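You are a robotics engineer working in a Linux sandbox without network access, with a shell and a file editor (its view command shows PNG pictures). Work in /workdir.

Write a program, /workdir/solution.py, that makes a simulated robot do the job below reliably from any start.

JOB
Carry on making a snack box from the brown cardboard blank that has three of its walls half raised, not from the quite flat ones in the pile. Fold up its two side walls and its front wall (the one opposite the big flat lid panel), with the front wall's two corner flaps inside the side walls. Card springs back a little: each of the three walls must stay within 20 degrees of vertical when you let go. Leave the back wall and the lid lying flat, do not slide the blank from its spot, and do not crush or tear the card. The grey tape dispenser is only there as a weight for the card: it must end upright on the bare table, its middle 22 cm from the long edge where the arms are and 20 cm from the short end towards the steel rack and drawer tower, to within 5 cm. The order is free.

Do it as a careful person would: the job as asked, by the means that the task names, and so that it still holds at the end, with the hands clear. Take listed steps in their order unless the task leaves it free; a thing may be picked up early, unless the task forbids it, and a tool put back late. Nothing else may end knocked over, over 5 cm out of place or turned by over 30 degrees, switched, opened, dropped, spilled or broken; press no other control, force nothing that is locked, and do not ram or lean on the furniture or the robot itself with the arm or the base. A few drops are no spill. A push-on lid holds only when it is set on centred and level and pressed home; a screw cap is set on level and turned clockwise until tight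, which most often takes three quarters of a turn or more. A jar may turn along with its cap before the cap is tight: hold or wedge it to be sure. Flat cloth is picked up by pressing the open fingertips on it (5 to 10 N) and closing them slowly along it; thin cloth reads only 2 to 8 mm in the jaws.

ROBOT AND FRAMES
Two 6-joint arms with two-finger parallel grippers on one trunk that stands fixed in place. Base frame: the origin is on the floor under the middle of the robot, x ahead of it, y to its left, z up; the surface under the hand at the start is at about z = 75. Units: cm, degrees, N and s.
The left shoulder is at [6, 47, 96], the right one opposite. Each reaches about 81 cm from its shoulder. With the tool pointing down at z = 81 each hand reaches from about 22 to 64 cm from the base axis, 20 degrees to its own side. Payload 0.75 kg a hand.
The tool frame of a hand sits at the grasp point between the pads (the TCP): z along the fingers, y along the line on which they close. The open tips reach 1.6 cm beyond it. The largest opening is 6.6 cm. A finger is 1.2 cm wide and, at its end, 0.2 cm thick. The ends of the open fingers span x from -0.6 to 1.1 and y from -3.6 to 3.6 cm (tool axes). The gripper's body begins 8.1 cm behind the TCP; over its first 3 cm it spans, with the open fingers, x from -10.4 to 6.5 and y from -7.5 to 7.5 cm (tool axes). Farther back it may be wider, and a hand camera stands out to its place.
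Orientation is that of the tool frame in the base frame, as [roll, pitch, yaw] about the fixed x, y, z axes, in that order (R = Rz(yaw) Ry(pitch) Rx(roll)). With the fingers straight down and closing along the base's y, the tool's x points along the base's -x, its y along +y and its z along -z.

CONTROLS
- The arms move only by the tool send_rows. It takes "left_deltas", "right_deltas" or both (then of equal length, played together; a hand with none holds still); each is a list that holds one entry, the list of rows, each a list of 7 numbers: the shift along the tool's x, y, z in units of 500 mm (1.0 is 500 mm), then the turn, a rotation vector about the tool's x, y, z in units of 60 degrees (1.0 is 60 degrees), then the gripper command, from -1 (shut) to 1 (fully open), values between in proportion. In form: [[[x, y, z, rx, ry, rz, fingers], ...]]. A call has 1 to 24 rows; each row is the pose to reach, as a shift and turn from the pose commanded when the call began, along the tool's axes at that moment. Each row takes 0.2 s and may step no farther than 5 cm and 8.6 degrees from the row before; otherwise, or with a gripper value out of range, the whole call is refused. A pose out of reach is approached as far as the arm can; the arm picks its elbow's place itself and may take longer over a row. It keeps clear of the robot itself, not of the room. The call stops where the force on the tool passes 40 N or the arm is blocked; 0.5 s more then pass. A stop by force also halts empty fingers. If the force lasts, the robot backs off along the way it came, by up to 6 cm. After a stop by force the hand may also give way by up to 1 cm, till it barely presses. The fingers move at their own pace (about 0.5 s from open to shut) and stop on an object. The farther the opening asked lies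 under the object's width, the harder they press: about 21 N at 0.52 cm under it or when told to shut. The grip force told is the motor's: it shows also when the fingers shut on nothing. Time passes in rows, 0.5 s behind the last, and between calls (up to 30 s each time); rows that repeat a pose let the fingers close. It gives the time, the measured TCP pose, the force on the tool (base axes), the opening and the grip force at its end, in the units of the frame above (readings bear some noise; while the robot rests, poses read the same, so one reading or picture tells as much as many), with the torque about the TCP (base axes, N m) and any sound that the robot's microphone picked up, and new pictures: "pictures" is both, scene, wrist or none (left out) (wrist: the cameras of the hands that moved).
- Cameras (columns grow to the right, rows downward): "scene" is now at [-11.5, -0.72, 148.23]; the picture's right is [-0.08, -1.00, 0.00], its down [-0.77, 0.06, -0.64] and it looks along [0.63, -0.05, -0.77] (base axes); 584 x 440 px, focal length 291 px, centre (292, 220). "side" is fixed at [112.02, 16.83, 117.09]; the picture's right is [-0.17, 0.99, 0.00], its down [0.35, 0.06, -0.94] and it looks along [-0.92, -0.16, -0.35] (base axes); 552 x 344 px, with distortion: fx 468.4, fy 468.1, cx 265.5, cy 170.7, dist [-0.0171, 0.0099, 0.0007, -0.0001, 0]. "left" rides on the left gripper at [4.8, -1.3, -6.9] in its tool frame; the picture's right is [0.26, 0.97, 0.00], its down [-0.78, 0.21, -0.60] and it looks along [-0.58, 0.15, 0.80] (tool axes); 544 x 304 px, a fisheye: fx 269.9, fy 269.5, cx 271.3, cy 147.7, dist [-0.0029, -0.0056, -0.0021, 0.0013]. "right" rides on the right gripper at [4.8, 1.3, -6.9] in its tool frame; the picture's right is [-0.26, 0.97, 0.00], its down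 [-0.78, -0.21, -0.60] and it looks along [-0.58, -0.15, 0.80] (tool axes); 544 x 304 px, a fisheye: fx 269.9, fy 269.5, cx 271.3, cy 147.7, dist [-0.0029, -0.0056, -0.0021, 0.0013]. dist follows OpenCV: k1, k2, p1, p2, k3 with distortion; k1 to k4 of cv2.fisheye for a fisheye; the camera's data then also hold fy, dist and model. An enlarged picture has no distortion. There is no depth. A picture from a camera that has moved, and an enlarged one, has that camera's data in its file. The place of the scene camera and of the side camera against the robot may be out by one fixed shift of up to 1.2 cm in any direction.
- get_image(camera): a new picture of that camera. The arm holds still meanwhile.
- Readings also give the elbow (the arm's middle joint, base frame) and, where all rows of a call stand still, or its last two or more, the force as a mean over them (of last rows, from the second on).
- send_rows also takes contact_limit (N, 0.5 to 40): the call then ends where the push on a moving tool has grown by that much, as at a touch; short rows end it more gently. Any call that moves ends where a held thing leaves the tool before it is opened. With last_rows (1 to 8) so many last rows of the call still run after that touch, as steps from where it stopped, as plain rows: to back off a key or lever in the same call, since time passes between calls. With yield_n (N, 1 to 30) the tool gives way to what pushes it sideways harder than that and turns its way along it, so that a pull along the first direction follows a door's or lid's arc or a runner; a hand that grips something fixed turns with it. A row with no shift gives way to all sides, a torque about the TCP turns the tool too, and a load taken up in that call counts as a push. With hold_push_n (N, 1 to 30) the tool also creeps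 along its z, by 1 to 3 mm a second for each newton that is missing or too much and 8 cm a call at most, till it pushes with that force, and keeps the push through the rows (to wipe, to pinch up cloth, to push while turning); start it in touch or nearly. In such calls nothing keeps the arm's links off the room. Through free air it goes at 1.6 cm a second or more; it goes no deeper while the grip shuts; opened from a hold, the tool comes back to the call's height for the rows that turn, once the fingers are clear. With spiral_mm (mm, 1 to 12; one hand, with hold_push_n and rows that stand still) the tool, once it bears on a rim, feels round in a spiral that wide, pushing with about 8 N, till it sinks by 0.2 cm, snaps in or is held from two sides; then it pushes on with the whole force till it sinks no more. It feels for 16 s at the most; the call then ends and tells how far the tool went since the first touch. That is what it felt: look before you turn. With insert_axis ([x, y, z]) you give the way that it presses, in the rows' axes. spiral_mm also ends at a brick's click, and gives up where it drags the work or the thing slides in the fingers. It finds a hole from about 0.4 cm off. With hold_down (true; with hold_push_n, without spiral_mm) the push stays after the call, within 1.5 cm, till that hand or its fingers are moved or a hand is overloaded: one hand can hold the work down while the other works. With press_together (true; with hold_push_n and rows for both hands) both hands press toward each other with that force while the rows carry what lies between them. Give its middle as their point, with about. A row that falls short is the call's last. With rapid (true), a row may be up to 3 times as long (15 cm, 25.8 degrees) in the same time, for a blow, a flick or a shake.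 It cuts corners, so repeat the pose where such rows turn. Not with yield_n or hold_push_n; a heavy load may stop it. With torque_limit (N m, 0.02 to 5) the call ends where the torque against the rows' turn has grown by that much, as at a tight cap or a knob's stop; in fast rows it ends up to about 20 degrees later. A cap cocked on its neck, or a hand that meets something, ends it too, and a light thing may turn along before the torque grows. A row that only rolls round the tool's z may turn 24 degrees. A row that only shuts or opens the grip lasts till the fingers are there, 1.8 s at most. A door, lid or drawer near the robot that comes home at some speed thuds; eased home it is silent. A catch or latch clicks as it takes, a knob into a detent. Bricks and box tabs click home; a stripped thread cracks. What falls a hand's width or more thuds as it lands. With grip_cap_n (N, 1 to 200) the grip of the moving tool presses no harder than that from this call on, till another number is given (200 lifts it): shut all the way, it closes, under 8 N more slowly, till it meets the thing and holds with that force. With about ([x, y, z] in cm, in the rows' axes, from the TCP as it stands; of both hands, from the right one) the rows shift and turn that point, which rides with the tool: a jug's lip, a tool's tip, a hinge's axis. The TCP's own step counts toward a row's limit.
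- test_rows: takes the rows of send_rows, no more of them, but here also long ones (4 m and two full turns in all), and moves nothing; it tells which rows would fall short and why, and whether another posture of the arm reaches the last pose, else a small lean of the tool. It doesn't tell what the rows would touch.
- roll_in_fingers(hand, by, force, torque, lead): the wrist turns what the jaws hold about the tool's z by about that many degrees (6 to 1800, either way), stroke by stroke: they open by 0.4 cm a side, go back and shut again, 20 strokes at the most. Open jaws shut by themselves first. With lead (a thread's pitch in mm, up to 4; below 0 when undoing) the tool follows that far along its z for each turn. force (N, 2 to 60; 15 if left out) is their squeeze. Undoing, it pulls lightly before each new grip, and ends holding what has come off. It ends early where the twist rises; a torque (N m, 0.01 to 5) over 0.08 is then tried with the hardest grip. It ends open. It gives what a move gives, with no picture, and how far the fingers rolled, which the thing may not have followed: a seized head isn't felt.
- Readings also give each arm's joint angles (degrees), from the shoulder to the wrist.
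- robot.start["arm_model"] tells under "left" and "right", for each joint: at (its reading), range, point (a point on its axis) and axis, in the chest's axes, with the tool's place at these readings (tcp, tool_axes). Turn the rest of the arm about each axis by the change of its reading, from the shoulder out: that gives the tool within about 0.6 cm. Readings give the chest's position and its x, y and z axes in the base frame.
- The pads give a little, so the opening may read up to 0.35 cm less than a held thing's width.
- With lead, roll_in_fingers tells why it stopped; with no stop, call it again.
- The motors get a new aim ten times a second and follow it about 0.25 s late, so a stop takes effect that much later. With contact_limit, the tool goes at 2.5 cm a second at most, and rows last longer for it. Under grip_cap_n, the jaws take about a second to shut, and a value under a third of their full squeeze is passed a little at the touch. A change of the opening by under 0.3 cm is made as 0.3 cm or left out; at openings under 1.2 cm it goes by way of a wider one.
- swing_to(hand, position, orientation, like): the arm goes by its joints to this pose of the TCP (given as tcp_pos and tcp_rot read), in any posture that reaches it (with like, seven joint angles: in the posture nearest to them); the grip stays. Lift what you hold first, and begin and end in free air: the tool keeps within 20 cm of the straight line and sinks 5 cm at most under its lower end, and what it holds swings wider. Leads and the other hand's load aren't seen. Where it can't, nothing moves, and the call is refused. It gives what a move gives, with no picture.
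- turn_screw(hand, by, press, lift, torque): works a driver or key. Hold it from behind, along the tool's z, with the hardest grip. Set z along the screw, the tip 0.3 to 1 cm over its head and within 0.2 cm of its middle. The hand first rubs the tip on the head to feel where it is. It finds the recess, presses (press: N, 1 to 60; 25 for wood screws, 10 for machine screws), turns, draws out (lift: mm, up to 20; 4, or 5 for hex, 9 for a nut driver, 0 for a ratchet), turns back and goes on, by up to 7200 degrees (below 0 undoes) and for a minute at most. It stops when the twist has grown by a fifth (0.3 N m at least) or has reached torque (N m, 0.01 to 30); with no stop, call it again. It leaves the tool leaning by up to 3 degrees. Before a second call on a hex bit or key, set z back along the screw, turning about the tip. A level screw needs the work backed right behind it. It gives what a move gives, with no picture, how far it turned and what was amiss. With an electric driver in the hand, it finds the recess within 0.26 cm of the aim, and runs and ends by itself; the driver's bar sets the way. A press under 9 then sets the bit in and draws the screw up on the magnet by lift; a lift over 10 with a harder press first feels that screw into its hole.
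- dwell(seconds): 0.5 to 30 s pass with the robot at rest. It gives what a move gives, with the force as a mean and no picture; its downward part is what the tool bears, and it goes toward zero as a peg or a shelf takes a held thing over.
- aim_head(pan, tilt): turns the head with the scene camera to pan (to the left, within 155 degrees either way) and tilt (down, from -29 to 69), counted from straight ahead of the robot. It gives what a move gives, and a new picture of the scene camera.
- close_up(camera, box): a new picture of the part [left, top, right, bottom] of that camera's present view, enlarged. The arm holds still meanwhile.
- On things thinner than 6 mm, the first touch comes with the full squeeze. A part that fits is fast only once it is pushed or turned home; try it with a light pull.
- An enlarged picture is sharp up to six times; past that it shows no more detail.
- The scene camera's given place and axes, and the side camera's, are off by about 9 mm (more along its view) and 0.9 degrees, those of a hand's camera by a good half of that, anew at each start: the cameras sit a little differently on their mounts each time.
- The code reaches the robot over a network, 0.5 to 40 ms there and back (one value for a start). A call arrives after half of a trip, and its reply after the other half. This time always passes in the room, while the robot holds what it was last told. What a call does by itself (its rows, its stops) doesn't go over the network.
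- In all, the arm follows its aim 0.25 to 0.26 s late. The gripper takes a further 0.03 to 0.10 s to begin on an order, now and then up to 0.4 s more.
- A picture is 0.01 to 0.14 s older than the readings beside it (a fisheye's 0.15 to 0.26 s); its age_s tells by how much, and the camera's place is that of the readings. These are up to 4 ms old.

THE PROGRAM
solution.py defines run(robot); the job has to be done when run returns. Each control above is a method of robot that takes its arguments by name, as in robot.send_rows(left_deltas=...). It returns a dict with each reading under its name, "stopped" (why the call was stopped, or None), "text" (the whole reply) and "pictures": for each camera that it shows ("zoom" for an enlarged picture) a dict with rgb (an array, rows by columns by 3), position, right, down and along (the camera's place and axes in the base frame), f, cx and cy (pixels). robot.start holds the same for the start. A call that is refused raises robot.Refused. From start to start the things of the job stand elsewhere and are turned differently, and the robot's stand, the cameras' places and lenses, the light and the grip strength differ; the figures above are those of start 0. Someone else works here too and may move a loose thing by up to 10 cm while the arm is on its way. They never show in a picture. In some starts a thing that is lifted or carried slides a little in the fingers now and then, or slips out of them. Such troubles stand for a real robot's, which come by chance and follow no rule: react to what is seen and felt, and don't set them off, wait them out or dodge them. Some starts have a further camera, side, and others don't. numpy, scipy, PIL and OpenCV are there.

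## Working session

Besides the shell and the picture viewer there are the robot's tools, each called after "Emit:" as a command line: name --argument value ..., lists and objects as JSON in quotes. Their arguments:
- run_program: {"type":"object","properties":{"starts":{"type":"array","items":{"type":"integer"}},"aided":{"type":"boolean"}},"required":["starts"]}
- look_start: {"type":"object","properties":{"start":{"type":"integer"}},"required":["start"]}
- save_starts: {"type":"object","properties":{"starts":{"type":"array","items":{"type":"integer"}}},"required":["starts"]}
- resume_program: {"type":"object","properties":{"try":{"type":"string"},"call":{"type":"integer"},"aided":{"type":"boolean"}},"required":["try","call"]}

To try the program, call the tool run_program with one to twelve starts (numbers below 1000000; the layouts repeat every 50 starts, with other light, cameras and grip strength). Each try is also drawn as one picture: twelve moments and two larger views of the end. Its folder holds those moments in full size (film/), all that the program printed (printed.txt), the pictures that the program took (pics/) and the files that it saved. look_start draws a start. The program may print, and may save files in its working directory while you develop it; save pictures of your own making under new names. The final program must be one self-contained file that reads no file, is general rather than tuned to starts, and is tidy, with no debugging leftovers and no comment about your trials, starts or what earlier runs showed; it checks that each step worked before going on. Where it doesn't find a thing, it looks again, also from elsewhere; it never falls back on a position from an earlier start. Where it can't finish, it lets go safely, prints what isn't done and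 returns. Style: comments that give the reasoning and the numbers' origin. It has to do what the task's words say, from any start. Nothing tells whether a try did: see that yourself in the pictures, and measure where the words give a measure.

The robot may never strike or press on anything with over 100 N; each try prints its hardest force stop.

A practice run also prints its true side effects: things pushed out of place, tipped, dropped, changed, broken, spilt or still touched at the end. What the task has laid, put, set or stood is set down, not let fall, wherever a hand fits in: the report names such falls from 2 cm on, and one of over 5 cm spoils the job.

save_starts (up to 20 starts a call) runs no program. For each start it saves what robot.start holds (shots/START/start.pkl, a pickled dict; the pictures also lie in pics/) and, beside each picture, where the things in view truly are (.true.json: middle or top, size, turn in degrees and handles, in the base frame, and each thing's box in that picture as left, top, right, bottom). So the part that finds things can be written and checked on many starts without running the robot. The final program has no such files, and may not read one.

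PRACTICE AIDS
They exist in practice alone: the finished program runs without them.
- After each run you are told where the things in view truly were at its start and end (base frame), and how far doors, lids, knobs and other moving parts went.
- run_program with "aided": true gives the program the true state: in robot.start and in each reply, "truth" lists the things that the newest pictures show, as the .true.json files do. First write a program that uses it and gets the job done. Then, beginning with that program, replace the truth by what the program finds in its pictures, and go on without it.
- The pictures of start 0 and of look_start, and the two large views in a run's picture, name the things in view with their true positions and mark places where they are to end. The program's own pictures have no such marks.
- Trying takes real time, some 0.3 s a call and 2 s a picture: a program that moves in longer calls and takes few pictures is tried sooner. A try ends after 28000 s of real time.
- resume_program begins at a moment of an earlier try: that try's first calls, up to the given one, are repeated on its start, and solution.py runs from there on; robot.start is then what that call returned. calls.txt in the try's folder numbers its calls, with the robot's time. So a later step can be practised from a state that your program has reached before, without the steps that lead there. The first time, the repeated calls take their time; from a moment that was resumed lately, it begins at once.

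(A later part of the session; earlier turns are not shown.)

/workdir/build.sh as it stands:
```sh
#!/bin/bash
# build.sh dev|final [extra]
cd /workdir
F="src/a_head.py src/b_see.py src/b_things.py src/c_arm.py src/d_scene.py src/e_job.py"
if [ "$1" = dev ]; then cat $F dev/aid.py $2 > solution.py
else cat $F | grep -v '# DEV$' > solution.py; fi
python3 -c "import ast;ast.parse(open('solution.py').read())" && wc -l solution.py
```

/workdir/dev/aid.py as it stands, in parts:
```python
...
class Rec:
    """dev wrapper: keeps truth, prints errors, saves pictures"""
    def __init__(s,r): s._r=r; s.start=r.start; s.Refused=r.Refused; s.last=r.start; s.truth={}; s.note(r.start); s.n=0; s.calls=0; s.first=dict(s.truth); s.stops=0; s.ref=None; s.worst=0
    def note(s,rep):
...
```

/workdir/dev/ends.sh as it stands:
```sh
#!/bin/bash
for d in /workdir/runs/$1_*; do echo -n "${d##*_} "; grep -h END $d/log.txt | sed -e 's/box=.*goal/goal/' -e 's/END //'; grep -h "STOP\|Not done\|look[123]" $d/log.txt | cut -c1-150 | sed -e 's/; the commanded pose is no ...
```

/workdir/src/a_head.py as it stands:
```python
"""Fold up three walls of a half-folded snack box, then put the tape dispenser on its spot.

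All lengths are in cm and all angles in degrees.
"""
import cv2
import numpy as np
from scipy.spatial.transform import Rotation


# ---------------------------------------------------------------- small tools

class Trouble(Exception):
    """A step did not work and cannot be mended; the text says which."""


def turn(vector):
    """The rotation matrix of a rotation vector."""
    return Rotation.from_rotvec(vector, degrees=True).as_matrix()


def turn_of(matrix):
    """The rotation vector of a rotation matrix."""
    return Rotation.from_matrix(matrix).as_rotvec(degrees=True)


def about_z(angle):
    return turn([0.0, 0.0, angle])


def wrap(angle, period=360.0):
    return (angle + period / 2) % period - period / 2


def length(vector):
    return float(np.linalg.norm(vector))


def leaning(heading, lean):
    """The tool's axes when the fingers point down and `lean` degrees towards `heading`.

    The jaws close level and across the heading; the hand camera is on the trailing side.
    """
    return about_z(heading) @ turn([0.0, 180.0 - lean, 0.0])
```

Emit:
run_program --starts '[16,9,24,32,11,29]' --aided true

```text
start 16: the program crashed; ended at 3 s after 1 calls; force stops 0; side effects: none; picture: runs/022_start16/film.png
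truly, at the start (base frame, cm): left wall middle [53.0, -5.1, 77.7], turned to 54.9 degrees (shut 90.0, open 0.0); right wall middle [53.0, -24.9, 77.7], turned to 54.8 degrees (shut 90.0, open 0.0); front wall middle [45.0, -15.0, 77.9], turned to 54.8 degrees (shut 90.0, open 0.0); tape dispenser middle [59.0, -15.0, 78.7], turned 0.0 degrees; packing table's front top [43.0, -3.0, 75.0], turned -90.0 degrees; kitchen scale tare button middle [47.1, 9.5, 76.9], slid to -0.0 (shut 0.0, open 0.2); front right corner flap middle [47.4, -22.8, 79.6], turned to 90.0 degrees (shut 90.0, open 0.0); front left corner flap middle [47.4, -7.2, 79.6], turned to 90.0 degrees (shut 90.0, open 0.0); front left locking tongue middle [49.5, -4.5, 78.6], turned to -0.0 degrees (shut 25.0, open 0.0); front right locking tongue middle [49.5, -25.6, 78.6], turned to -0.0 degrees (shut 25.0, open 0.0); back right locking tongue middle [56.5, -25.6, 78.6], turned to -0.0 degrees (shut 25.0, open 0.0); back left locking tongue middle [56.5, -4.5, 78.6], turned to -0.0 degrees (shut 25.0, open 0.0); kitchen scale middle [55.7, 15.0, 75.9], turned -90.0 degrees; half-folded box middle [53.0, -15.0, 75.0], turned 180.0 degrees; back right corner flap middle [62.3, -25.5, 75.1], turned to 0.1 degrees (shut 90.0, open 0.0); back left corner flap middle [62.3, -4.5, 75.0], turned to 0.0 degrees (shut 90.0, open 0.0)
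truly, at the end (base frame, cm): left wall middle [53.0, -5.1, 77.7], turned to 54.9 degrees (shut 90.0, open 0.0); right wall middle [53.0, -24.9, 77.7], turned to 54.8 degrees (shut 90.0, open 0.0); front wall middle [45.0, -15.0, 77.9], turned to 54.8 degrees (shut 90.0, open 0.0); tape dispenser middle [59.0, -15.0, 78.7], turned 0.0 degrees; packing table's front top [43.0, -3.0, 75.0], turned -90.0 degrees; front right corner flap middle [47.4, -22.8, 79.6], turned to 90.0 degrees (shut 90.0, open 0.0); front right locking tongue middle [49.5, -25.6, 78.6], turned to -0.0 degrees (shut 25.0, open 0.0); back right locking tongue middle [56.5, -25.6, 78.6], turned to -0.0 degrees (shut 25.0, open 0.0); front left corner flap middle [47.4, -7.2, 79.6], turned to 90.0 degrees (shut 90.0, open 0.0); half-folded box middle [53.0, -15.0, 75.0], turned 180.0 degrees; back right corner flap middle [62.3, -25.5, 75.1], turned to 0.1 degrees (shut 90.0, open 0.0); front left locking tongue middle [49.5, -4.5, 78.6], turned to -0.0 degrees (shut 25.0, open 0.0); back left locking tongue middle [56.5, -4.5, 78.6], turned to -0.0 degrees (shut 25.0, open 0.0); back wall middle [62.5, -15.0, 75.0], turned to 0.0 degrees (shut 90.0, open 0.0); kitchen scale tare button middle [47.1, 9.5, 76.9], slid to -0.0 (shut 0.0, open 0.2); kitchen scale middle [55.7, 15.0, 75.9], turned -90.0 degrees
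truly, parts that move: left wall turns from 90 (shut) to 0 (open) degrees: 54.9 at the start, 54.9 to 54.9 on the way, 54.9 at the end; right wall turns from 90 (shut) to 0 (open) degrees: 54.8 at the start, 54.8 to 54.8 on the way, 54.8 at the end; front wall turns from 90 (shut) to 0 (open) degrees: 54.8 at the start, 54.8 to 54.8 on the way, 54.8 at the end; kitchen scale tare button slides from 0 (shut) to 2 (open) mm: -0 at the start, -0 to -0 on the way, -0 at the end; front right corner flap turns from 90 (shut) to 0 (open) degrees: 90 at the start, 90 to 90 on the way, 90 at the end; front left corner flap turns from 90 (shut) to 0 (open) degrees: 90 at the start, 90 to 90 on the way, 90 at the end; front left locking tongue turns from 25 (shut) to 0 (open) degrees: -0 at the start, -0 to -0 on the way, -0 at the end; front right locking tongue turns from 25 (shut) to 0 (open) degrees: -0 at the start, -0 to -0 on the way, -0 at the end
Traceback (most recent call last):
  File "solution.py", line 1156, in run
    job.do()
    ~~~~~~^^
  File "solution.py", line 850, in do
    self.left.park()
    ~~~~~~~~~~~~~~^^
  File "solution.py", line 611, in park
    self.go(np.array([30.0, 38.0 * np.sign(self.shoulder[1]), TABLE + 25]), leaning(0, 0), step=3.5)
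    ~~~~~~~^^^^^^^^^^^^^^^^^^^^^^^^^^^^^^^^^^^^^^^^^^^^^^^^^^^^^^^^^^^^^^^^^^^^^^^^^^^^^^^^^^^^^^^^^
  File "solution.py", line 573, in go
    stopped = self.move(position, rotation, step, learn=True)
  File "solution.py", line 566, in move
    return self.follow(self.line(position, rotation, step), **how)
           ~~~~~~~~~~~^^^^^^^^^^^^^^^^^^^^^^^^^^^^^^^^^^^^^^^^^^^^
  File "solution.py", line 537, in follow
    self.robot.moved(self, path, stopped)  # DEV
    ~~~~~~~~~~~~~~~~^^^^^^^^^^^^^^^^^^^^^
  File "solution.py", line 1204, in moved
    f=length(s.last[arm.side+'_force']); s.worst=max(s.worst,f); s.pitch=min(getattr(s,'pitch',99),min(j[4] for j in path))
                                                                         ~~~^^^^^^^^^^^^^^^^^^^^^^^^^^^^^^^^^^^^^^^^^^^^^^^
TypeError: '<' not supported between instances of 'float' and 'function'

start 9: the program crashed; ended at 3 s after 1 calls; force stops 0; side effects: none; picture: runs/022_start9/film.png
truly, at the start (base frame, cm): left wall middle [53.0, 4.9, 77.7], turned to 54.9 degrees (shut 90.0, open 0.0); right wall middle [53.0, -14.9, 77.7], turned to 54.9 degrees (shut 90.0, open 0.0); front wall middle [45.0, -5.0, 77.9], turned to 55.0 degrees (shut 90.0, open 0.0); tape dispenser middle [59.0, -5.0, 78.7], turned 0.0 degrees; packing table's front top [43.0, 7.0, 75.0], turned -90.0 degrees; front right corner flap middle [47.4, -12.8, 79.6], turned to 90.0 degrees (shut 90.0, open 0.0); front left corner flap middle [47.4, 2.8, 79.6], turned to 90.0 degrees (shut 90.0, open 0.0); front right locking tongue middle [49.5, -15.5, 78.6], turned to -0.0 degrees (shut 25.0, open 0.0); front left locking tongue middle [49.5, 5.5, 78.6], turned to -0.0 degrees (shut 25.0, open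 0.0); back right locking tongue middle [56.5, -15.5, 78.6], turned to -0.0 degrees (shut 25.0, open 0.0); back left locking tongue middle [56.5, 5.5, 78.6], turned to -0.0 degrees (shut 25.0, open 0.0); half-folded box middle [53.0, -5.0, 75.0], turned -180.0 degrees; kitchen scale tare button middle [55.7, 19.5, 76.9], slid to -0.0 (shut 0.0, open 0.2); back right corner flap middle [62.3, -15.5, 75.1], turned to 0.1 degrees (shut 90.0, open 0.0); back left corner flap middle [62.3, 5.5, 75.1], turned to 0.1 degrees (shut 90.0, open 0.0); back wall middle [62.5, -5.0, 75.0], turned to 0.0 degrees (shut 90.0, open 0.0)
truly, at the end (base frame, cm): left wall middle [53.0, 4.9, 77.7], turned to 54.9 degrees (shut 90.0, open 0.0); right wall middle [53.0, -14.9, 77.7], turned to 54.9 degrees (shut 90.0, open 0.0); front wall middle [45.0, -5.0, 77.9], turned to 55.0 degrees (shut 90.0, open 0.0); tape dispenser middle [59.0, -5.0, 78.7], turned 0.0 degrees; packing table's front top [43.0, 7.0, 75.0], turned -90.0 degrees; front right corner flap middle [47.4, -12.8, 79.6], turned to 90.0 degrees (shut 90.0, open 0.0); front right locking tongue middle [49.5, -15.5, 78.6], turned to -0.0 degrees (shut 25.0, open 0.0); front left corner flap middle [47.4, 2.8, 79.6], turned to 90.0 degrees (shut 90.0, open 0.0); back right locking tongue middle [56.5, -15.5, 78.6], turned to -0.0 degrees (shut 25.0, open 0.0); front left locking tongue middle [49.5, 5.5, 78.6], turned to -0.0 degrees (shut 25.0, open 0.0); half-folded box middle [53.0, -5.0, 75.0], turned -180.0 degrees; back left locking tongue middle [56.5, 5.5, 78.6], turned to -0.0 degrees (shut 25.0, open 0.0); kitchen scale tare button middle [55.7, 19.5, 76.9], slid to -0.0 (shut 0.0, open 0.2); back right corner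 flap middle [62.3, -15.5, 75.1], turned to 0.1 degrees (shut 90.0, open 0.0); back wall middle [62.5, -5.0, 75.0], turned to 0.0 degrees (shut 90.0, open 0.0); kitchen scale middle [64.3, 25.0, 75.9], turned -90.0 degrees
truly, parts that move: left wall turns from 90 (shut) to 0 (open) degrees: 54.9 at the start, 54.9 to 54.9 on the way, 54.9 at the end; right wall turns from 90 (shut) to 0 (open) degrees: 54.9 at the start, 54.9 to 54.9 on the way, 54.9 at the end; front wall turns from 90 (shut) to 0 (open) degrees: 55 at the start, 55 to 55 on the way, 55 at the end; front right corner flap turns from 90 (shut) to 0 (open) degrees: 90 at the start, 90 to 90 on the way, 90 at the end; front left corner flap turns from 90 (shut) to 0 (open) degrees: 90 at the start, 90 to 90 on the way, 90 at the end; front right locking tongue turns from 25 (shut) to 0 (open) degrees: -0 at the start, -0 to -0 on the way, -0 at the end; front left locking tongue turns from 25 (shut) to 0 (open) degrees: -0 at the start, -0 to -0 on the way, -0 at the end; back right locking tongue turns from 25 (shut) to 0 (open) degrees: -0 at the start, -0 to -0 on the way, -0 at the end
Traceback (most recent call last):
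  File "solution.py", line 1156, in run
    job.do()
    ~~~~~~^^
  File "solution.py", line 850, in do
    self.left.park()
    ~~~~~~~~~~~~~~^^
  File "solution.py", line 611, in park
    self.go(np.array([30.0, 38.0 * np.sign(self.shoulder[1]), TABLE + 25]), leaning(0, 0), step=3.5)
    ~~~~~~~^^^^^^^^^^^^^^^^^^^^^^^^^^^^^^^^^^^^^^^^^^^^^^^^^^^^^^^^^^^^^^^^^^^^^^^^^^^^^^^^^^^^^^^^^
  File "solution.py", line 573, in go
    stopped = self.move(position, rotation, step, learn=True)
  File "solution.py", line 566, in move
    return self.follow(self.line(position, rotation, step), **how)
           ~~~~~~~~~~~^^^^^^^^^^^^^^^^^^^^^^^^^^^^^^^^^^^^^^^^^^^^
  File "solution.py", line 537, in follow
    self.robot.moved(self, path, stopped)  # DEV
    ~~~~~~~~~~~~~~~~^^^^^^^^^^^^^^^^^^^^^
  File "solution.py", line 1204, in moved
    f=length(s.last[arm.side+'_force']); s.worst=max(s.worst,f); s.pitch=min(getattr(s,'pitch',99),min(j[4] for j in path))
                                                                         ~~~^^^^^^^^^^^^^^^^^^^^^^^^^^^^^^^^^^^^^^^^^^^^^^^
TypeError: '<' not supported between instances of 'float' and 'function'

start 24: the program crashed; ended at 3 s after 1 calls; force stops 0; side effects: none; picture: runs/022_start24/film.png
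truly, at the start (base frame, cm): left wall middle [53.0, 4.9, 77.7], turned to 54.9 degrees (shut 90.0, open 0.0); right wall middle [53.0, -14.9, 77.7], turned to 54.8 degrees (shut 90.0, open 0.0); front wall middle [45.0, -5.0, 77.9], turned to 54.8 degrees (shut 90.0, open 0.0); tape dispenser middle [59.0, -5.0, 78.7], turned 0.0 degrees; packing table's front top [43.0, 7.0, 75.0], turned -90.0 degrees; front right corner flap middle [47.4, -12.8, 79.6], turned to 90.0 degrees (shut 90.0, open 0.0); front right locking tongue middle [49.5, -15.5, 78.6], turned to -0.0 degrees (shut 25.0, open 0.0); back right locking tongue middle [56.5, -15.5, 78.6], turned to -0.0 degrees (shut 25.0, open 0.0); front left corner flap middle [47.4, 2.8, 79.6], turned to 90.0 degrees (shut 90.0, open 0.0); half-folded box middle [53.0, -5.0, 75.0], turned 180.0 degrees; kitchen scale tare button middle [47.3, 19.5, 76.9], slid to -0.0 (shut 0.0, open 0.2); front left locking tongue middle [49.5, 5.5, 78.6], turned to -0.0 degrees (shut 25.0, open 0.0); back right corner flap middle [62.3, -15.5, 75.1], turned to 0.1 degrees (shut 90.0, open 0.0); back left locking tongue middle [56.5, 5.5, 78.6], turned to -0.0 degrees (shut 25.0, open 0.0); back wall middle [62.5, -5.0, 75.0], turned to 0.0 degrees (shut 90.0, open 0.0); kitchen scale middle [55.9, 25.0, 75.9], turned -90.0 degrees
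truly, at the end (base frame, cm): left wall middle [53.0, 4.9, 77.7], turned to 54.9 degrees (shut 90.0, open 0.0); right wall middle [53.0, -14.9, 77.7], turned to 54.8 degrees (shut 90.0, open 0.0); front wall middle [45.0, -5.0, 77.9], turned to 54.8 degrees (shut 90.0, open 0.0); tape dispenser middle [59.0, -5.0, 78.7], turned 0.0 degrees; packing table's front top [43.0, 7.0, 75.0], turned -90.0 degrees; front right corner flap middle [47.4, -12.8, 79.6], turned to 90.0 degrees (shut 90.0, open 0.0); front right locking tongue middle [49.5, -15.5, 78.6], turned to -0.0 degrees (shut 25.0, open 0.0); back right locking tongue middle [56.5, -15.5, 78.6], turned to -0.0 degrees (shut 25.0, open 0.0); front left corner flap middle [47.4, 2.8, 79.6], turned to 90.0 degrees (shut 90.0, open 0.0); half-folded box middle [53.0, -5.0, 75.0], turned 180.0 degrees; front left locking tongue middle [49.5, 5.5, 78.6], turned to -0.0 degrees (shut 25.0, open 0.0); back right corner flap middle [62.3, -15.5, 75.1], turned to 0.1 degrees (shut 90.0, open 0.0); back left locking tongue middle [56.5, 5.5, 78.6], turned to -0.0 degrees (shut 25.0, open 0.0); back wall middle [62.5, -5.0, 75.0], turned to 0.0 degrees (shut 90.0, open 0.0); kitchen scale tare button middle [47.3, 19.5, 76.9], slid to -0.0 (shut 0.0, open 0.2); kitchen scale middle [55.9, 25.0, 75.9], turned -90.0 degrees
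truly, parts that move: left wall turns from 90 (shut) to 0 (open) degrees: 54.9 at the start, 54.9 to 54.9 on the way, 54.9 at the end; right wall turns from 90 (shut) to 0 (open) degrees: 54.8 at the start, 54.8 to 54.8 on the way, 54.8 at the end; front wall turns from 90 (shut) to 0 (open) degrees: 54.8 at the start, 54.8 to 54.8 on the way, 54.8 at the end; front right corner flap turns from 90 (shut) to 0 (open) degrees: 90 at the start, 90 to 90 on the way, 90 at the end; front right locking tongue turns from 25 (shut) to 0 (open) degrees: -0 at the start, -0 to -0 on the way, -0 at the end; back right locking tongue turns from 25 (shut) to 0 (open) degrees: -0 at the start, -0 to -0 on the way, -0 at the end; front left corner flap turns from 90 (shut) to 0 (open) degrees: 90 at the start, 90 to 90 on the way, 90 at the end; kitchen scale tare button slides from 0 (shut) to 2 (open) mm: -0 at the start, -0 to -0 on the way, -0 at the end
Traceback (most recent call last):
  File "solution.py", line 1156, in run
    job.do()
    ~~~~~~^^
  File "solution.py", line 850, in do
    self.left.park()
    ~~~~~~~~~~~~~~^^
  File "solution.py", line 611, in park
    self.go(np.array([30.0, 38.0 * np.sign(self.shoulder[1]), TABLE + 25]), leaning(0, 0), step=3.5)
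    ~~~~~~~^^^^^^^^^^^^^^^^^^^^^^^^^^^^^^^^^^^^^^^^^^^^^^^^^^^^^^^^^^^^^^^^^^^^^^^^^^^^^^^^^^^^^^^^^
  File "solution.py", line 573, in go
    stopped = self.move(position, rotation, step, learn=True)
  File "solution.py", line 566, in move
    return self.follow(self.line(position, rotation, step), **how)
           ~~~~~~~~~~~^^^^^^^^^^^^^^^^^^^^^^^^^^^^^^^^^^^^^^^^^^^^
  File "solution.py", line 537, in follow
    self.robot.moved(self, path, stopped)  # DEV
    ~~~~~~~~~~~~~~~~^^^^^^^^^^^^^^^^^^^^^
  File "solution.py", line 1204, in moved
    f=length(s.last[arm.side+'_force']); s.worst=max(s.worst,f); s.pitch=min(getattr(s,'pitch',99),min(j[4] for j in path))
                                                                         ~~~^^^^^^^^^^^^^^^^^^^^^^^^^^^^^^^^^^^^^^^^^^^^^^^
TypeError: '<' not supported between instances of 'float' and 'function'

start 32: the program crashed; ended at 3 s after 1 calls; force stops 0; side effects: none; picture: runs/022_start32/film.png
truly, at the start (base frame, cm): left wall middle [53.0, -0.1, 77.7], turned to 54.9 degrees (shut 90.0, open 0.0); right wall middle [53.0, -19.9, 77.7], turned to 54.9 degrees (shut 90.0, open 0.0); front wall middle [45.0, -10.0, 77.9], turned to 55.0 degrees (shut 90.0, open 0.0); tape dispenser middle [59.0, -10.0, 78.7], turned 0.0 degrees; packing table's front top [43.0, 2.0, 75.0], turned -90.0 degrees; front right locking tongue middle [49.5, -20.5, 78.6], turned to -0.0 degrees (shut 25.0, open 0.0); front right corner flap middle [47.4, -17.8, 79.6], turned to 90.0 degrees (shut 90.0, open 0.0); front left corner flap middle [47.4, -2.2, 79.6], turned to 90.0 degrees (shut 90.0, open 0.0); front left locking tongue middle [49.5, 0.5, 78.6], turned to -0.0 degrees (shut 25.0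, open 0.0); back right locking tongue middle [56.5, -20.5, 78.6], turned to -0.0 degrees (shut 25.0, open 0.0); back left locking tongue middle [56.5, 0.5, 78.6], turned to -0.0 degrees (shut 25.0, open 0.0); kitchen scale tare button middle [55.0, 14.5, 76.9], slid to -0.0 (shut 0.0, open 0.2); back right corner flap middle [62.3, -20.5, 75.1], turned to 0.1 degrees (shut 90.0, open 0.0); half-folded box middle [53.0, -10.0, 75.0], turned -180.0 degrees; back left corner flap middle [62.3, 0.5, 75.1], turned to 0.1 degrees (shut 90.0, open 0.0); back wall middle [62.5, -10.0, 75.0], turned to 0.0 degrees (shut 90.0, open 0.0)
truly, at the end (base frame, cm): left wall middle [53.0, -0.1, 77.7], turned to 54.9 degrees (shut 90.0, open 0.0); right wall middle [53.0, -19.9, 77.7], turned to 54.9 degrees (shut 90.0, open 0.0); front wall middle [45.0, -10.0, 77.9], turned to 55.0 degrees (shut 90.0, open 0.0); tape dispenser middle [59.0, -10.0, 78.7], turned 0.0 degrees; packing table's front top [43.0, 2.0, 75.0], turned -90.0 degrees; front right locking tongue middle [49.5, -20.5, 78.6], turned to -0.0 degrees (shut 25.0, open 0.0); front right corner flap middle [47.4, -17.8, 79.6], turned to 90.0 degrees (shut 90.0, open 0.0); back right locking tongue middle [56.5, -20.5, 78.6], turned to -0.0 degrees (shut 25.0, open 0.0); back right corner flap middle [62.3, -20.5, 75.1], turned to 0.1 degrees (shut 90.0, open 0.0); half-folded box middle [53.0, -10.0, 75.0], turned -180.0 degrees; front left corner flap middle [47.4, -2.2, 79.6], turned to 90.0 degrees (shut 90.0, open 0.0); back wall middle [62.5, -10.0, 75.0], turned to 0.0 degrees (shut 90.0, open 0.0); front left locking tongue middle [49.5, 0.5, 78.6], turned to -0.0 degrees (shut 25.0, open 0.0); right lid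 skirt middle [71.7, -20.5, 75.0], turned to 0.0 degrees (shut 90.0, open 0.0); kitchen scale tare button middle [55.0, 14.5, 76.9], slid to -0.0 (shut 0.0, open 0.2); back left locking tongue middle [56.5, 0.5, 78.6], turned to -0.0 degrees (shut 25.0, open 0.0)
truly, parts that move: left wall turns from 90 (shut) to 0 (open) degrees: 54.9 at the start, 54.9 to 54.9 on the way, 54.9 at the end; right wall turns from 90 (shut) to 0 (open) degrees: 54.9 at the start, 54.9 to 54.9 on the way, 54.9 at the end; front wall turns from 90 (shut) to 0 (open) degrees: 55 at the start, 55 to 55 on the way, 55 at the end; front right locking tongue turns from 25 (shut) to 0 (open) degrees: -0 at the start, -0 to -0 on the way, -0 at the end; front right corner flap turns from 90 (shut) to 0 (open) degrees: 90 at the start, 90 to 90 on the way, 90 at the end; front left corner flap turns from 90 (shut) to 0 (open) degrees: 90 at the start, 90 to 90 on the way, 90 at the end; front left locking tongue turns from 25 (shut) to 0 (open) degrees: -0 at the start, -0 to -0 on the way, -0 at the end; back right locking tongue turns from 25 (shut) to 0 (open) degrees: -0 at the start, -0 to -0 on the way, -0 at the end
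Traceback (most recent call last):
  File "solution.py", line 1156, in run
    job.do()
    ~~~~~~^^
  File "solution.py", line 850, in do
    self.left.park()
    ~~~~~~~~~~~~~~^^
  File "solution.py", line 611, in park
    self.go(np.array([30.0, 38.0 * np.sign(self.shoulder[1]), TABLE + 25]), leaning(0, 0), step=3.5)
    ~~~~~~~^^^^^^^^^^^^^^^^^^^^^^^^^^^^^^^^^^^^^^^^^^^^^^^^^^^^^^^^^^^^^^^^^^^^^^^^^^^^^^^^^^^^^^^^^
  File "solution.py", line 573, in go
    stopped = self.move(position, rotation, step, learn=True)
  File "solution.py", line 566, in move
    return self.follow(self.line(position, rotation, step), **how)
           ~~~~~~~~~~~^^^^^^^^^^^^^^^^^^^^^^^^^^^^^^^^^^^^^^^^^^^^
  File "solution.py", line 537, in follow
    self.robot.moved(self, path, stopped)  # DEV
    ~~~~~~~~~~~~~~~~^^^^^^^^^^^^^^^^^^^^^
  File "solution.py", line 1204, in moved
    f=length(s.last[arm.side+'_force']); s.worst=max(s.worst,f); s.pitch=min(getattr(s,'pitch',99),min(j[4] for j in path))
                                                                         ~~~^^^^^^^^^^^^^^^^^^^^^^^^^^^^^^^^^^^^^^^^^^^^^^^
TypeError: '<' not supported between instances of 'float' and 'function'

start 11: the program crashed; ended at 3 s after 1 calls; force stops 0; side effects: none; picture: runs/022_start11/film.png
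truly, at the start (base frame, cm): left wall middle [48.0, -5.1, 77.7], turned to 54.9 degrees (shut 90.0, open 0.0); right wall middle [48.0, -24.9, 77.7], turned to 54.9 degrees (shut 90.0, open 0.0); front wall middle [40.0, -15.0, 77.9], turned to 55.0 degrees (shut 90.0, open 0.0); tape dispenser middle [54.0, -15.0, 78.7], turned 0.0 degrees; packing table's front top [38.0, -3.0, 75.0], turned -90.0 degrees; front right corner flap middle [42.4, -22.8, 79.6], turned to 90.0 degrees (shut 90.0, open 0.0); front right locking tongue middle [44.5, -25.5, 78.6], turned to -0.0 degrees (shut 25.0, open 0.0); back right locking tongue middle [51.5, -25.5, 78.6], turned to -0.0 degrees (shut 25.0, open 0.0); front left corner flap middle [42.4, -7.2, 79.6], turned to 90.0 degrees (shut 90.0, open 0.0); front left locking tongue middle [44.5, -4.5, 78.6], turned to -0.0 degrees (shut 25.0, open 0.0); half-folded box middle [48.0, -15.0, 75.0], turned 180.0 degrees; back right corner flap middle [57.3, -25.5, 75.1], turned to 0.1 degrees (shut 90.0, open 0.0); back left locking tongue middle [51.5, -4.5, 78.6], turned to -0.0 degrees (shut 25.0, open 0.0); back wall middle [57.5, -15.0, 75.0], turned to 0.0 degrees (shut 90.0, open 0.0); kitchen scale tare button middle [55.4, 16.1, 76.9], slid to -0.0 (shut 0.0, open 0.2); right lid skirt middle [66.7, -25.5, 75.0], turned to 0.0 degrees (shut 90.0, open 0.0)
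truly, at the end (base frame, cm): left wall middle [48.0, -5.1, 77.7], turned to 54.9 degrees (shut 90.0, open 0.0); right wall middle [48.0, -24.9, 77.7], turned to 54.9 degrees (shut 90.0, open 0.0); front wall middle [40.0, -15.0, 77.9], turned to 55.0 degrees (shut 90.0, open 0.0); tape dispenser middle [54.0, -15.0, 78.7], turned 0.0 degrees; packing table's front top [38.0, -3.0, 75.0], turned -90.0 degrees; front right corner flap middle [42.4, -22.8, 79.6], turned to 90.0 degrees (shut 90.0, open 0.0); front right locking tongue middle [44.5, -25.5, 78.6], turned to -0.0 degrees (shut 25.0, open 0.0); back right locking tongue middle [51.5, -25.5, 78.6], turned to -0.0 degrees (shut 25.0, open 0.0); half-folded box middle [48.0, -15.0, 75.0], turned 180.0 degrees; back right corner flap middle [57.3, -25.5, 75.1], turned to 0.1 degrees (shut 90.0, open 0.0); front left corner flap middle [42.4, -7.2, 79.6], turned to 90.0 degrees (shut 90.0, open 0.0); back wall middle [57.5, -15.0, 75.0], turned to 0.0 degrees (shut 90.0, open 0.0); front left locking tongue middle [44.5, -4.5, 78.6], turned to -0.0 degrees (shut 25.0, open 0.0); back left locking tongue middle [51.5, -4.5, 78.6], turned to -0.0 degrees (shut 25.0, open 0.0); right lid skirt middle [66.7, -25.5, 75.0], turned to 0.0 degrees (shut 90.0, open 0.0); lid panel middle [67.1, -15.0, 75.0], turned to -0.0 degrees (shut 90.0, open 0.0)
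truly, parts that move: left wall turns from 90 (shut) to 0 (open) degrees: 54.9 at the start, 54.9 to 54.9 on the way, 54.9 at the end; right wall turns from 90 (shut) to 0 (open) degrees: 54.9 at the start, 54.9 to 54.9 on the way, 54.9 at the end; front wall turns from 90 (shut) to 0 (open) degrees: 55 at the start, 55 to 55 on the way, 55 at the end; front right corner flap turns from 90 (shut) to 0 (open) degrees: 90 at the start, 90 to 90 on the way, 90 at the end; front right locking tongue turns from 25 (shut) to 0 (open) degrees: -0 at the start, -0 to -0 on the way, -0 at the end; back right locking tongue turns from 25 (shut) to 0 (open) degrees: -0 at the start, -0 to -0 on the way, -0 at the end; front left corner flap turns from 90 (shut) to 0 (open) degrees: 90 at the start, 90 to 90 on the way, 90 at the end; front left locking tongue turns from 25 (shut) to 0 (open) degrees: -0 at the start, -0 to -0 on the way, -0 at the end
Traceback (most recent call last):
  File "solution.py", line 1156, in run
    job.do()
    ~~~~~~^^
  File "solution.py", line 850, in do
    self.left.park()
    ~~~~~~~~~~~~~~^^
  File "solution.py", line 611, in park
    self.go(np.array([30.0, 38.0 * np.sign(self.shoulder[1]), TABLE + 25]), leaning(0, 0), step=3.5)
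    ~~~~~~~^^^^^^^^^^^^^^^^^^^^^^^^^^^^^^^^^^^^^^^^^^^^^^^^^^^^^^^^^^^^^^^^^^^^^^^^^^^^^^^^^^^^^^^^^
  File "solution.py", line 573, in go
    stopped = self.move(position, rotation, step, learn=True)
  File "solution.py", line 566, in move
    return self.follow(self.line(position, rotation, step), **how)
           ~~~~~~~~~~~^^^^^^^^^^^^^^^^^^^^^^^^^^^^^^^^^^^^^^^^^^^^
  File "solution.py", line 537, in follow
    self.robot.moved(self, path, stopped)  # DEV
    ~~~~~~~~~~~~~~~~^^^^^^^^^^^^^^^^^^^^^
  File "solution.py", line 1204, in moved
    f=length(s.last[arm.side+'_force']); s.worst=max(s.worst,f); s.pitch=min(getattr(s,'pitch',99),min(j[4] for j in path))
                                                                         ~~~^^^^^^^^^^^^^^^^^^^^^^^^^^^^^^^^^^^^^^^^^^^^^^^
TypeError: '<' not supported between instances of 'float' and 'function'

start 29: the program crashed; ended at 3 s after 1 calls; force stops 0; side effects: none; picture: runs/022_start29/film.png
truly, at the start (base frame, cm): left wall middle [48.0, -5.1, 77.7], turned to 54.9 degrees (shut 90.0, open 0.0); right wall middle [48.0, -24.9, 77.7], turned to 54.8 degrees (shut 90.0, open 0.0); front wall middle [40.0, -15.0, 77.9], turned to 54.9 degrees (shut 90.0, open 0.0); tape dispenser middle [54.0, -15.0, 78.7], turned 0.0 degrees; packing table's front top [38.0, -3.0, 75.0], turned -90.0 degrees; front right locking tongue middle [44.5, -25.5, 78.6], turned to -0.0 degrees (shut 25.0, open 0.0); front right corner flap middle [42.4, -22.8, 79.6], turned to 90.0 degrees (shut 90.0, open 0.0); front left corner flap middle [42.4, -7.2, 79.6], turned to 90.0 degrees (shut 90.0, open 0.0); kitchen scale tare button middle [41.1, 9.5, 76.9], slid to -0.0 (shut 0.0, open 0.2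); front left locking tongue middle [44.5, -4.5, 78.6], turned to -0.0 degrees (shut 25.0, open 0.0); back right locking tongue middle [51.5, -25.5, 78.6], turned to -0.0 degrees (shut 25.0, open 0.0); back left locking tongue middle [51.5, -4.5, 78.6], turned to -0.0 degrees (shut 25.0, open 0.0); kitchen scale middle [49.7, 15.0, 75.9], turned -90.0 degrees; back right corner flap middle [57.3, -25.5, 75.1], turned to 0.0 degrees (shut 90.0, open 0.0); half-folded box middle [48.0, -15.0, 75.0], turned 180.0 degrees; back left corner flap middle [57.3, -4.5, 75.0], turned to 0.0 degrees (shut 90.0, open 0.0)
truly, at the end (base frame, cm): left wall middle [48.0, -5.1, 77.7], turned to 54.9 degrees (shut 90.0, open 0.0); right wall middle [48.0, -24.9, 77.7], turned to 54.8 degrees (shut 90.0, open 0.0); front wall middle [40.0, -15.0, 77.9], turned to 54.9 degrees (shut 90.0, open 0.0); tape dispenser middle [54.0, -15.0, 78.7], turned 0.0 degrees; packing table's front top [38.0, -3.0, 75.0], turned -90.0 degrees; front right locking tongue middle [44.5, -25.5, 78.6], turned to -0.0 degrees (shut 25.0, open 0.0); front right corner flap middle [42.4, -22.8, 79.6], turned to 90.0 degrees (shut 90.0, open 0.0); back right locking tongue middle [51.5, -25.5, 78.6], turned to -0.0 degrees (shut 25.0, open 0.0); back right corner flap middle [57.3, -25.5, 75.1], turned to 0.0 degrees (shut 90.0, open 0.0); half-folded box middle [48.0, -15.0, 75.0], turned 180.0 degrees; front left corner flap middle [42.4, -7.2, 79.6], turned to 90.0 degrees (shut 90.0, open 0.0); back wall middle [57.5, -15.0, 75.0], turned to 0.0 degrees (shut 90.0, open 0.0); right lid skirt middle [66.7, -25.5, 75.1], turned to 0.0 degrees (shut 90.0, open 0.0); front left locking tongue middle [44.5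, -4.5, 78.6], turned to -0.0 degrees (shut 25.0, open 0.0); back left locking tongue middle [51.5, -4.5, 78.6], turned to -0.0 degrees (shut 25.0, open 0.0); kitchen scale tare button middle [41.1, 9.5, 76.9], slid to -0.0 (shut 0.0, open 0.2)
truly, parts that move: left wall turns from 90 (shut) to 0 (open) degrees: 54.9 at the start, 54.9 to 54.9 on the way, 54.9 at the end; right wall turns from 90 (shut) to 0 (open) degrees: 54.8 at the start, 54.8 to 54.8 on the way, 54.8 at the end; front wall turns from 90 (shut) to 0 (open) degrees: 54.9 at the start, 54.9 to 54.9 on the way, 54.9 at the end; front right locking tongue turns from 25 (shut) to 0 (open) degrees: -0 at the start, -0 to -0 on the way, -0 at the end; front right corner flap turns from 90 (shut) to 0 (open) degrees: 90 at the start, 90 to 90 on the way, 90 at the end; front left corner flap turns from 90 (shut) to 0 (open) degrees: 90 at the start, 90 to 90 on the way, 90 at the end; kitchen scale tare button slides from 0 (shut) to 2 (open) mm: -0 at the start, -0 to -0 on the way, -0 at the end; front left locking tongue turns from 25 (shut) to 0 (open) degrees: -0 at the start, -0 to -0 on the way, -0 at the end
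Traceback (most recent call last):
  File "solution.py", line 1156, in run
    job.do()
    ~~~~~~^^
  File "solution.py", line 850, in do
    self.left.park()
    ~~~~~~~~~~~~~~^^
  File "solution.py", line 611, in park
    self.go(np.array([30.0, 38.0 * np.sign(self.shoulder[1]), TABLE + 25]), leaning(0, 0), step=3.5)
    ~~~~~~~^^^^^^^^^^^^^^^^^^^^^^^^^^^^^^^^^^^^^^^^^^^^^^^^^^^^^^^^^^^^^^^^^^^^^^^^^^^^^^^^^^^^^^^^^
  File "solution.py", line 573, in go
    stopped = self.move(position, rotation, step, learn=True)
  File "solution.py", line 566, in move
    return self.follow(self.line(position, rotation, step), **how)
           ~~~~~~~~~~~^^^^^^^^^^^^^^^^^^^^^^^^^^^^^^^^^^^^^^^^^^^^
  File "solution.py", line 537, in follow
    self.robot.moved(self, path, stopped)  # DEV
    ~~~~~~~~~~~~~~~~^^^^^^^^^^^^^^^^^^^^^
  File "solution.py", line 1204, in moved
    f=length(s.last[arm.side+'_force']); s.worst=max(s.worst,f); s.pitch=min(getattr(s,'pitch',99),min(j[4] for j in path))
                                                                         ~~~^^^^^^^^^^^^^^^^^^^^^^^^^^^^^^^^^^^^^^^^^^^^^^^
TypeError: '<' not supported between instances of 'float' and 'function'
```

```bash
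cd /workdir; dev/ends.sh 022
```

```text
start11 start16 start24 start29 start32 start9 grep: /workdir/runs/022_start11/log.txt: No such file or directory
grep: /workdir/runs/022_start11/log.txt: No such file or directory
grep: /workdir/runs/022_start16/log.txt: No such file or directory
grep: /workdir/runs/022_start16/log.txt: No such file or directory
grep: /workdir/runs/022_start24/log.txt: No such file or directory
grep: /workdir/runs/022_start24/log.txt: No such file or directory
grep: /workdir/runs/022_start29/log.txt: No such file or directory
grep: /workdir/runs/022_start29/log.txt: No such file or directory
grep: /workdir/runs/022_start32/log.txt: No such file or directory
grep: /workdir/runs/022_start32/log.txt: No such file or directory
grep: /workdir/runs/022_start9/log.txt: No such file or directory
grep: /workdir/runs/022_start9/log.txt: No such file or directory
```

```bash
cd /workdir; sed -i "s/getattr(s,'pitch',99)/s.pitch/; s/s.worst=0$/s.worst=0; s.pitch=99/" dev/aid.py; ./build.sh dev
```

```text
1219 solution.py
```

Emit:
run_program --starts '[16]' --aided true

```text
start 16: the program ran to its end; ended at 221 s after 127 calls; force stops 0; side effects: none; picture: runs/023_start16/film.png
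truly, at the start (base frame, cm): left wall middle [53.0, -5.1, 77.7], turned to 54.9 degrees (shut 90.0, open 0.0); right wall middle [53.0, -24.9, 77.7], turned to 54.8 degrees (shut 90.0, open 0.0); front wall middle [45.0, -15.0, 77.9], turned to 54.8 degrees (shut 90.0, open 0.0); tape dispenser middle [59.0, -15.0, 78.7], turned 0.0 degrees; packing table's front top [43.0, -3.0, 75.0], turned -90.0 degrees; kitchen scale tare button middle [47.1, 9.5, 76.9], slid to -0.0 (shut 0.0, open 0.2); front right corner flap middle [47.4, -22.8, 79.6], turned to 90.0 degrees (shut 90.0, open 0.0); front left corner flap middle [47.4, -7.2, 79.6], turned to 90.0 degrees (shut 90.0, open 0.0); front left locking tongue middle [49.5, -4.5, 78.6], turned to -0.0 degrees (shut 25.0, open 0.0); front right locking tongue middle [49.5, -25.6, 78.6], turned to -0.0 degrees (shut 25.0, open 0.0); back right locking tongue middle [56.5, -25.6, 78.6], turned to -0.0 degrees (shut 25.0, open 0.0); back left locking tongue middle [56.5, -4.5, 78.6], turned to -0.0 degrees (shut 25.0, open 0.0); kitchen scale middle [55.7, 15.0, 75.9], turned -90.0 degrees; half-folded box middle [53.0, -15.0, 75.0], turned 180.0 degrees; back right corner flap middle [62.3, -25.5, 75.1], turned to 0.1 degrees (shut 90.0, open 0.0); back left corner flap middle [62.3, -4.5, 75.0], turned to 0.0 degrees (shut 90.0, open 0.0)
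truly, at the end (base frame, cm): left wall middle [53.0, -6.5, 78.3], turned to 80.9 degrees (shut 90.0, open 0.0); right wall middle [53.0, -23.5, 78.3], turned to 80.7 degrees (shut 90.0, open 0.0); front wall middle [46.5, -15.0, 78.5], turned to 81.5 degrees (shut 90.0, open 0.0); tape dispenser middle [49.3, 7.4, 78.6], turned 165.0 degrees; packing table's front top [43.0, -3.0, 75.0], turned -90.0 degrees; front right locking tongue middle [49.5, -23.7, 79.4], turned to -0.0 degrees (shut 25.0, open 0.0); front right corner flap middle [49.4, -22.8, 78.9], turned to 90.0 degrees (shut 90.0, open 0.0); kitchen scale tare button middle [47.1, 14.9, 76.9], slid to -0.0 (shut 0.0, open 0.2); back right locking tongue middle [56.5, -23.7, 79.4], turned to -0.0 degrees (shut 25.0, open 0.0); kitchen scale middle [56.9, 18.0, 75.9], turned -105.0 degrees; half-folded box middle [53.0, -15.0, 75.1], turned 180.0 degrees; front left corner flap middle [49.4, -7.2, 78.9], turned to 90.0 degrees (shut 90.0, open 0.0); back right corner flap middle [62.3, -25.5, 75.1], turned to 0.0 degrees (shut 90.0, open 0.0); front left locking tongue middle [49.5, -6.3, 79.4], turned to -0.0 degrees (shut 25.0, open 0.0)
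truly, parts that move: left wall turns from 90 (shut) to 0 (open) degrees: 54.9 at the start, 54.8 to 89.7 on the way, 80.9 at the end; right wall turns from 90 (shut) to 0 (open) degrees: 54.8 at the start, 54.8 to 89.7 on the way, 80.7 at the end; front wall turns from 90 (shut) to 0 (open) degrees: 54.8 at the start, 54.8 to 89.9 on the way, 81.5 at the end; kitchen scale tare button slides from 0 (shut) to 2 (open) mm: -0 at the start, -0 to -0 on the way, -0 at the end; front right corner flap turns from 90 (shut) to 0 (open) degrees: 90 at the start, 90 to 90 on the way, 90 at the end; front left corner flap turns from 90 (shut) to 0 (open) degrees: 90 at the start, 90 to 90 on the way, 90 at the end; front left locking tongue turns from 25 (shut) to 0 (open) degrees: -0 at the start, -0 to -0 on the way, -0 at the end; front right locking tongue turns from 25 (shut) to 0 (open) degrees: -0 at the start, -0 to -0 on the way, -0 at the end
```

```bash
cd /workdir; dev/ends.sh 023; grep "slid\|shut\|target" runs/023*/log.txt | sed -e 's/F=.*disp/disp/' | cut -c1-170
```

```text
start16 t=219 calls 127 stops 0 Fmax 26 pitch 18 seen [82.0, 82.0, 81.0] F=81.5 R=80.7 L=80.9 goal 3.67 scale 3.23/-15 box 0.00
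     [101] found dispenser look1 0.63 [37.54 -1.56 90.17] err [0.15 0.04 0.05]
[77] shut miss [0.1  0.03 0.06] lean 35 slack 7.8 F 7 gap 1.88 disp=[59.0,-15.0,78.7],0.0,0 scale=[56.9,18.0,75.9],-105.0,0
[111] shut miss [ 0.09 -0.05  0.13] lean 30 slack 11.7 F 8 gap 1.88 disp=[36.4,-2.8,78.6],90.0,0 scale=[56.9,18.0,75.9],-105.0,0
[114] slid [ 49.5    6.63 163.82] [48.3   7.06 82.44] lean 30 slack 11.2 F 21 gap 1.88 disp=[48.6,5.4,78.7],164.0,1 scale=[56.9,18.0,75.9],-105.0,0
[115] slid [ 49.86   8.18 163.67] [48.67  8.61 82.44] lean 30 slack 12.1 F 23 gap 1.88 disp=[49.0,6.9,78.7],164.0,1 scale=[56.9,18.0,75.9],-105.0,0
[116] slid [ 50.13   8.68 165.05] [48.93  9.11 82.44] lean 30 slack 12.3 F 12 gap 1.88 disp=[49.3,7.4,78.7],165.0,1 scale=[56.9,18.0,75.9],-105.0,0
[116] target [ 50.15   8.77 164.68] [48.93  9.11 82.44] lean 30 slack 12.3 F 12 gap 1.88 disp=[49.3,7.4,78.7],165.0,1 scale=[56.9,18.0,75.9],-105.0,0
```

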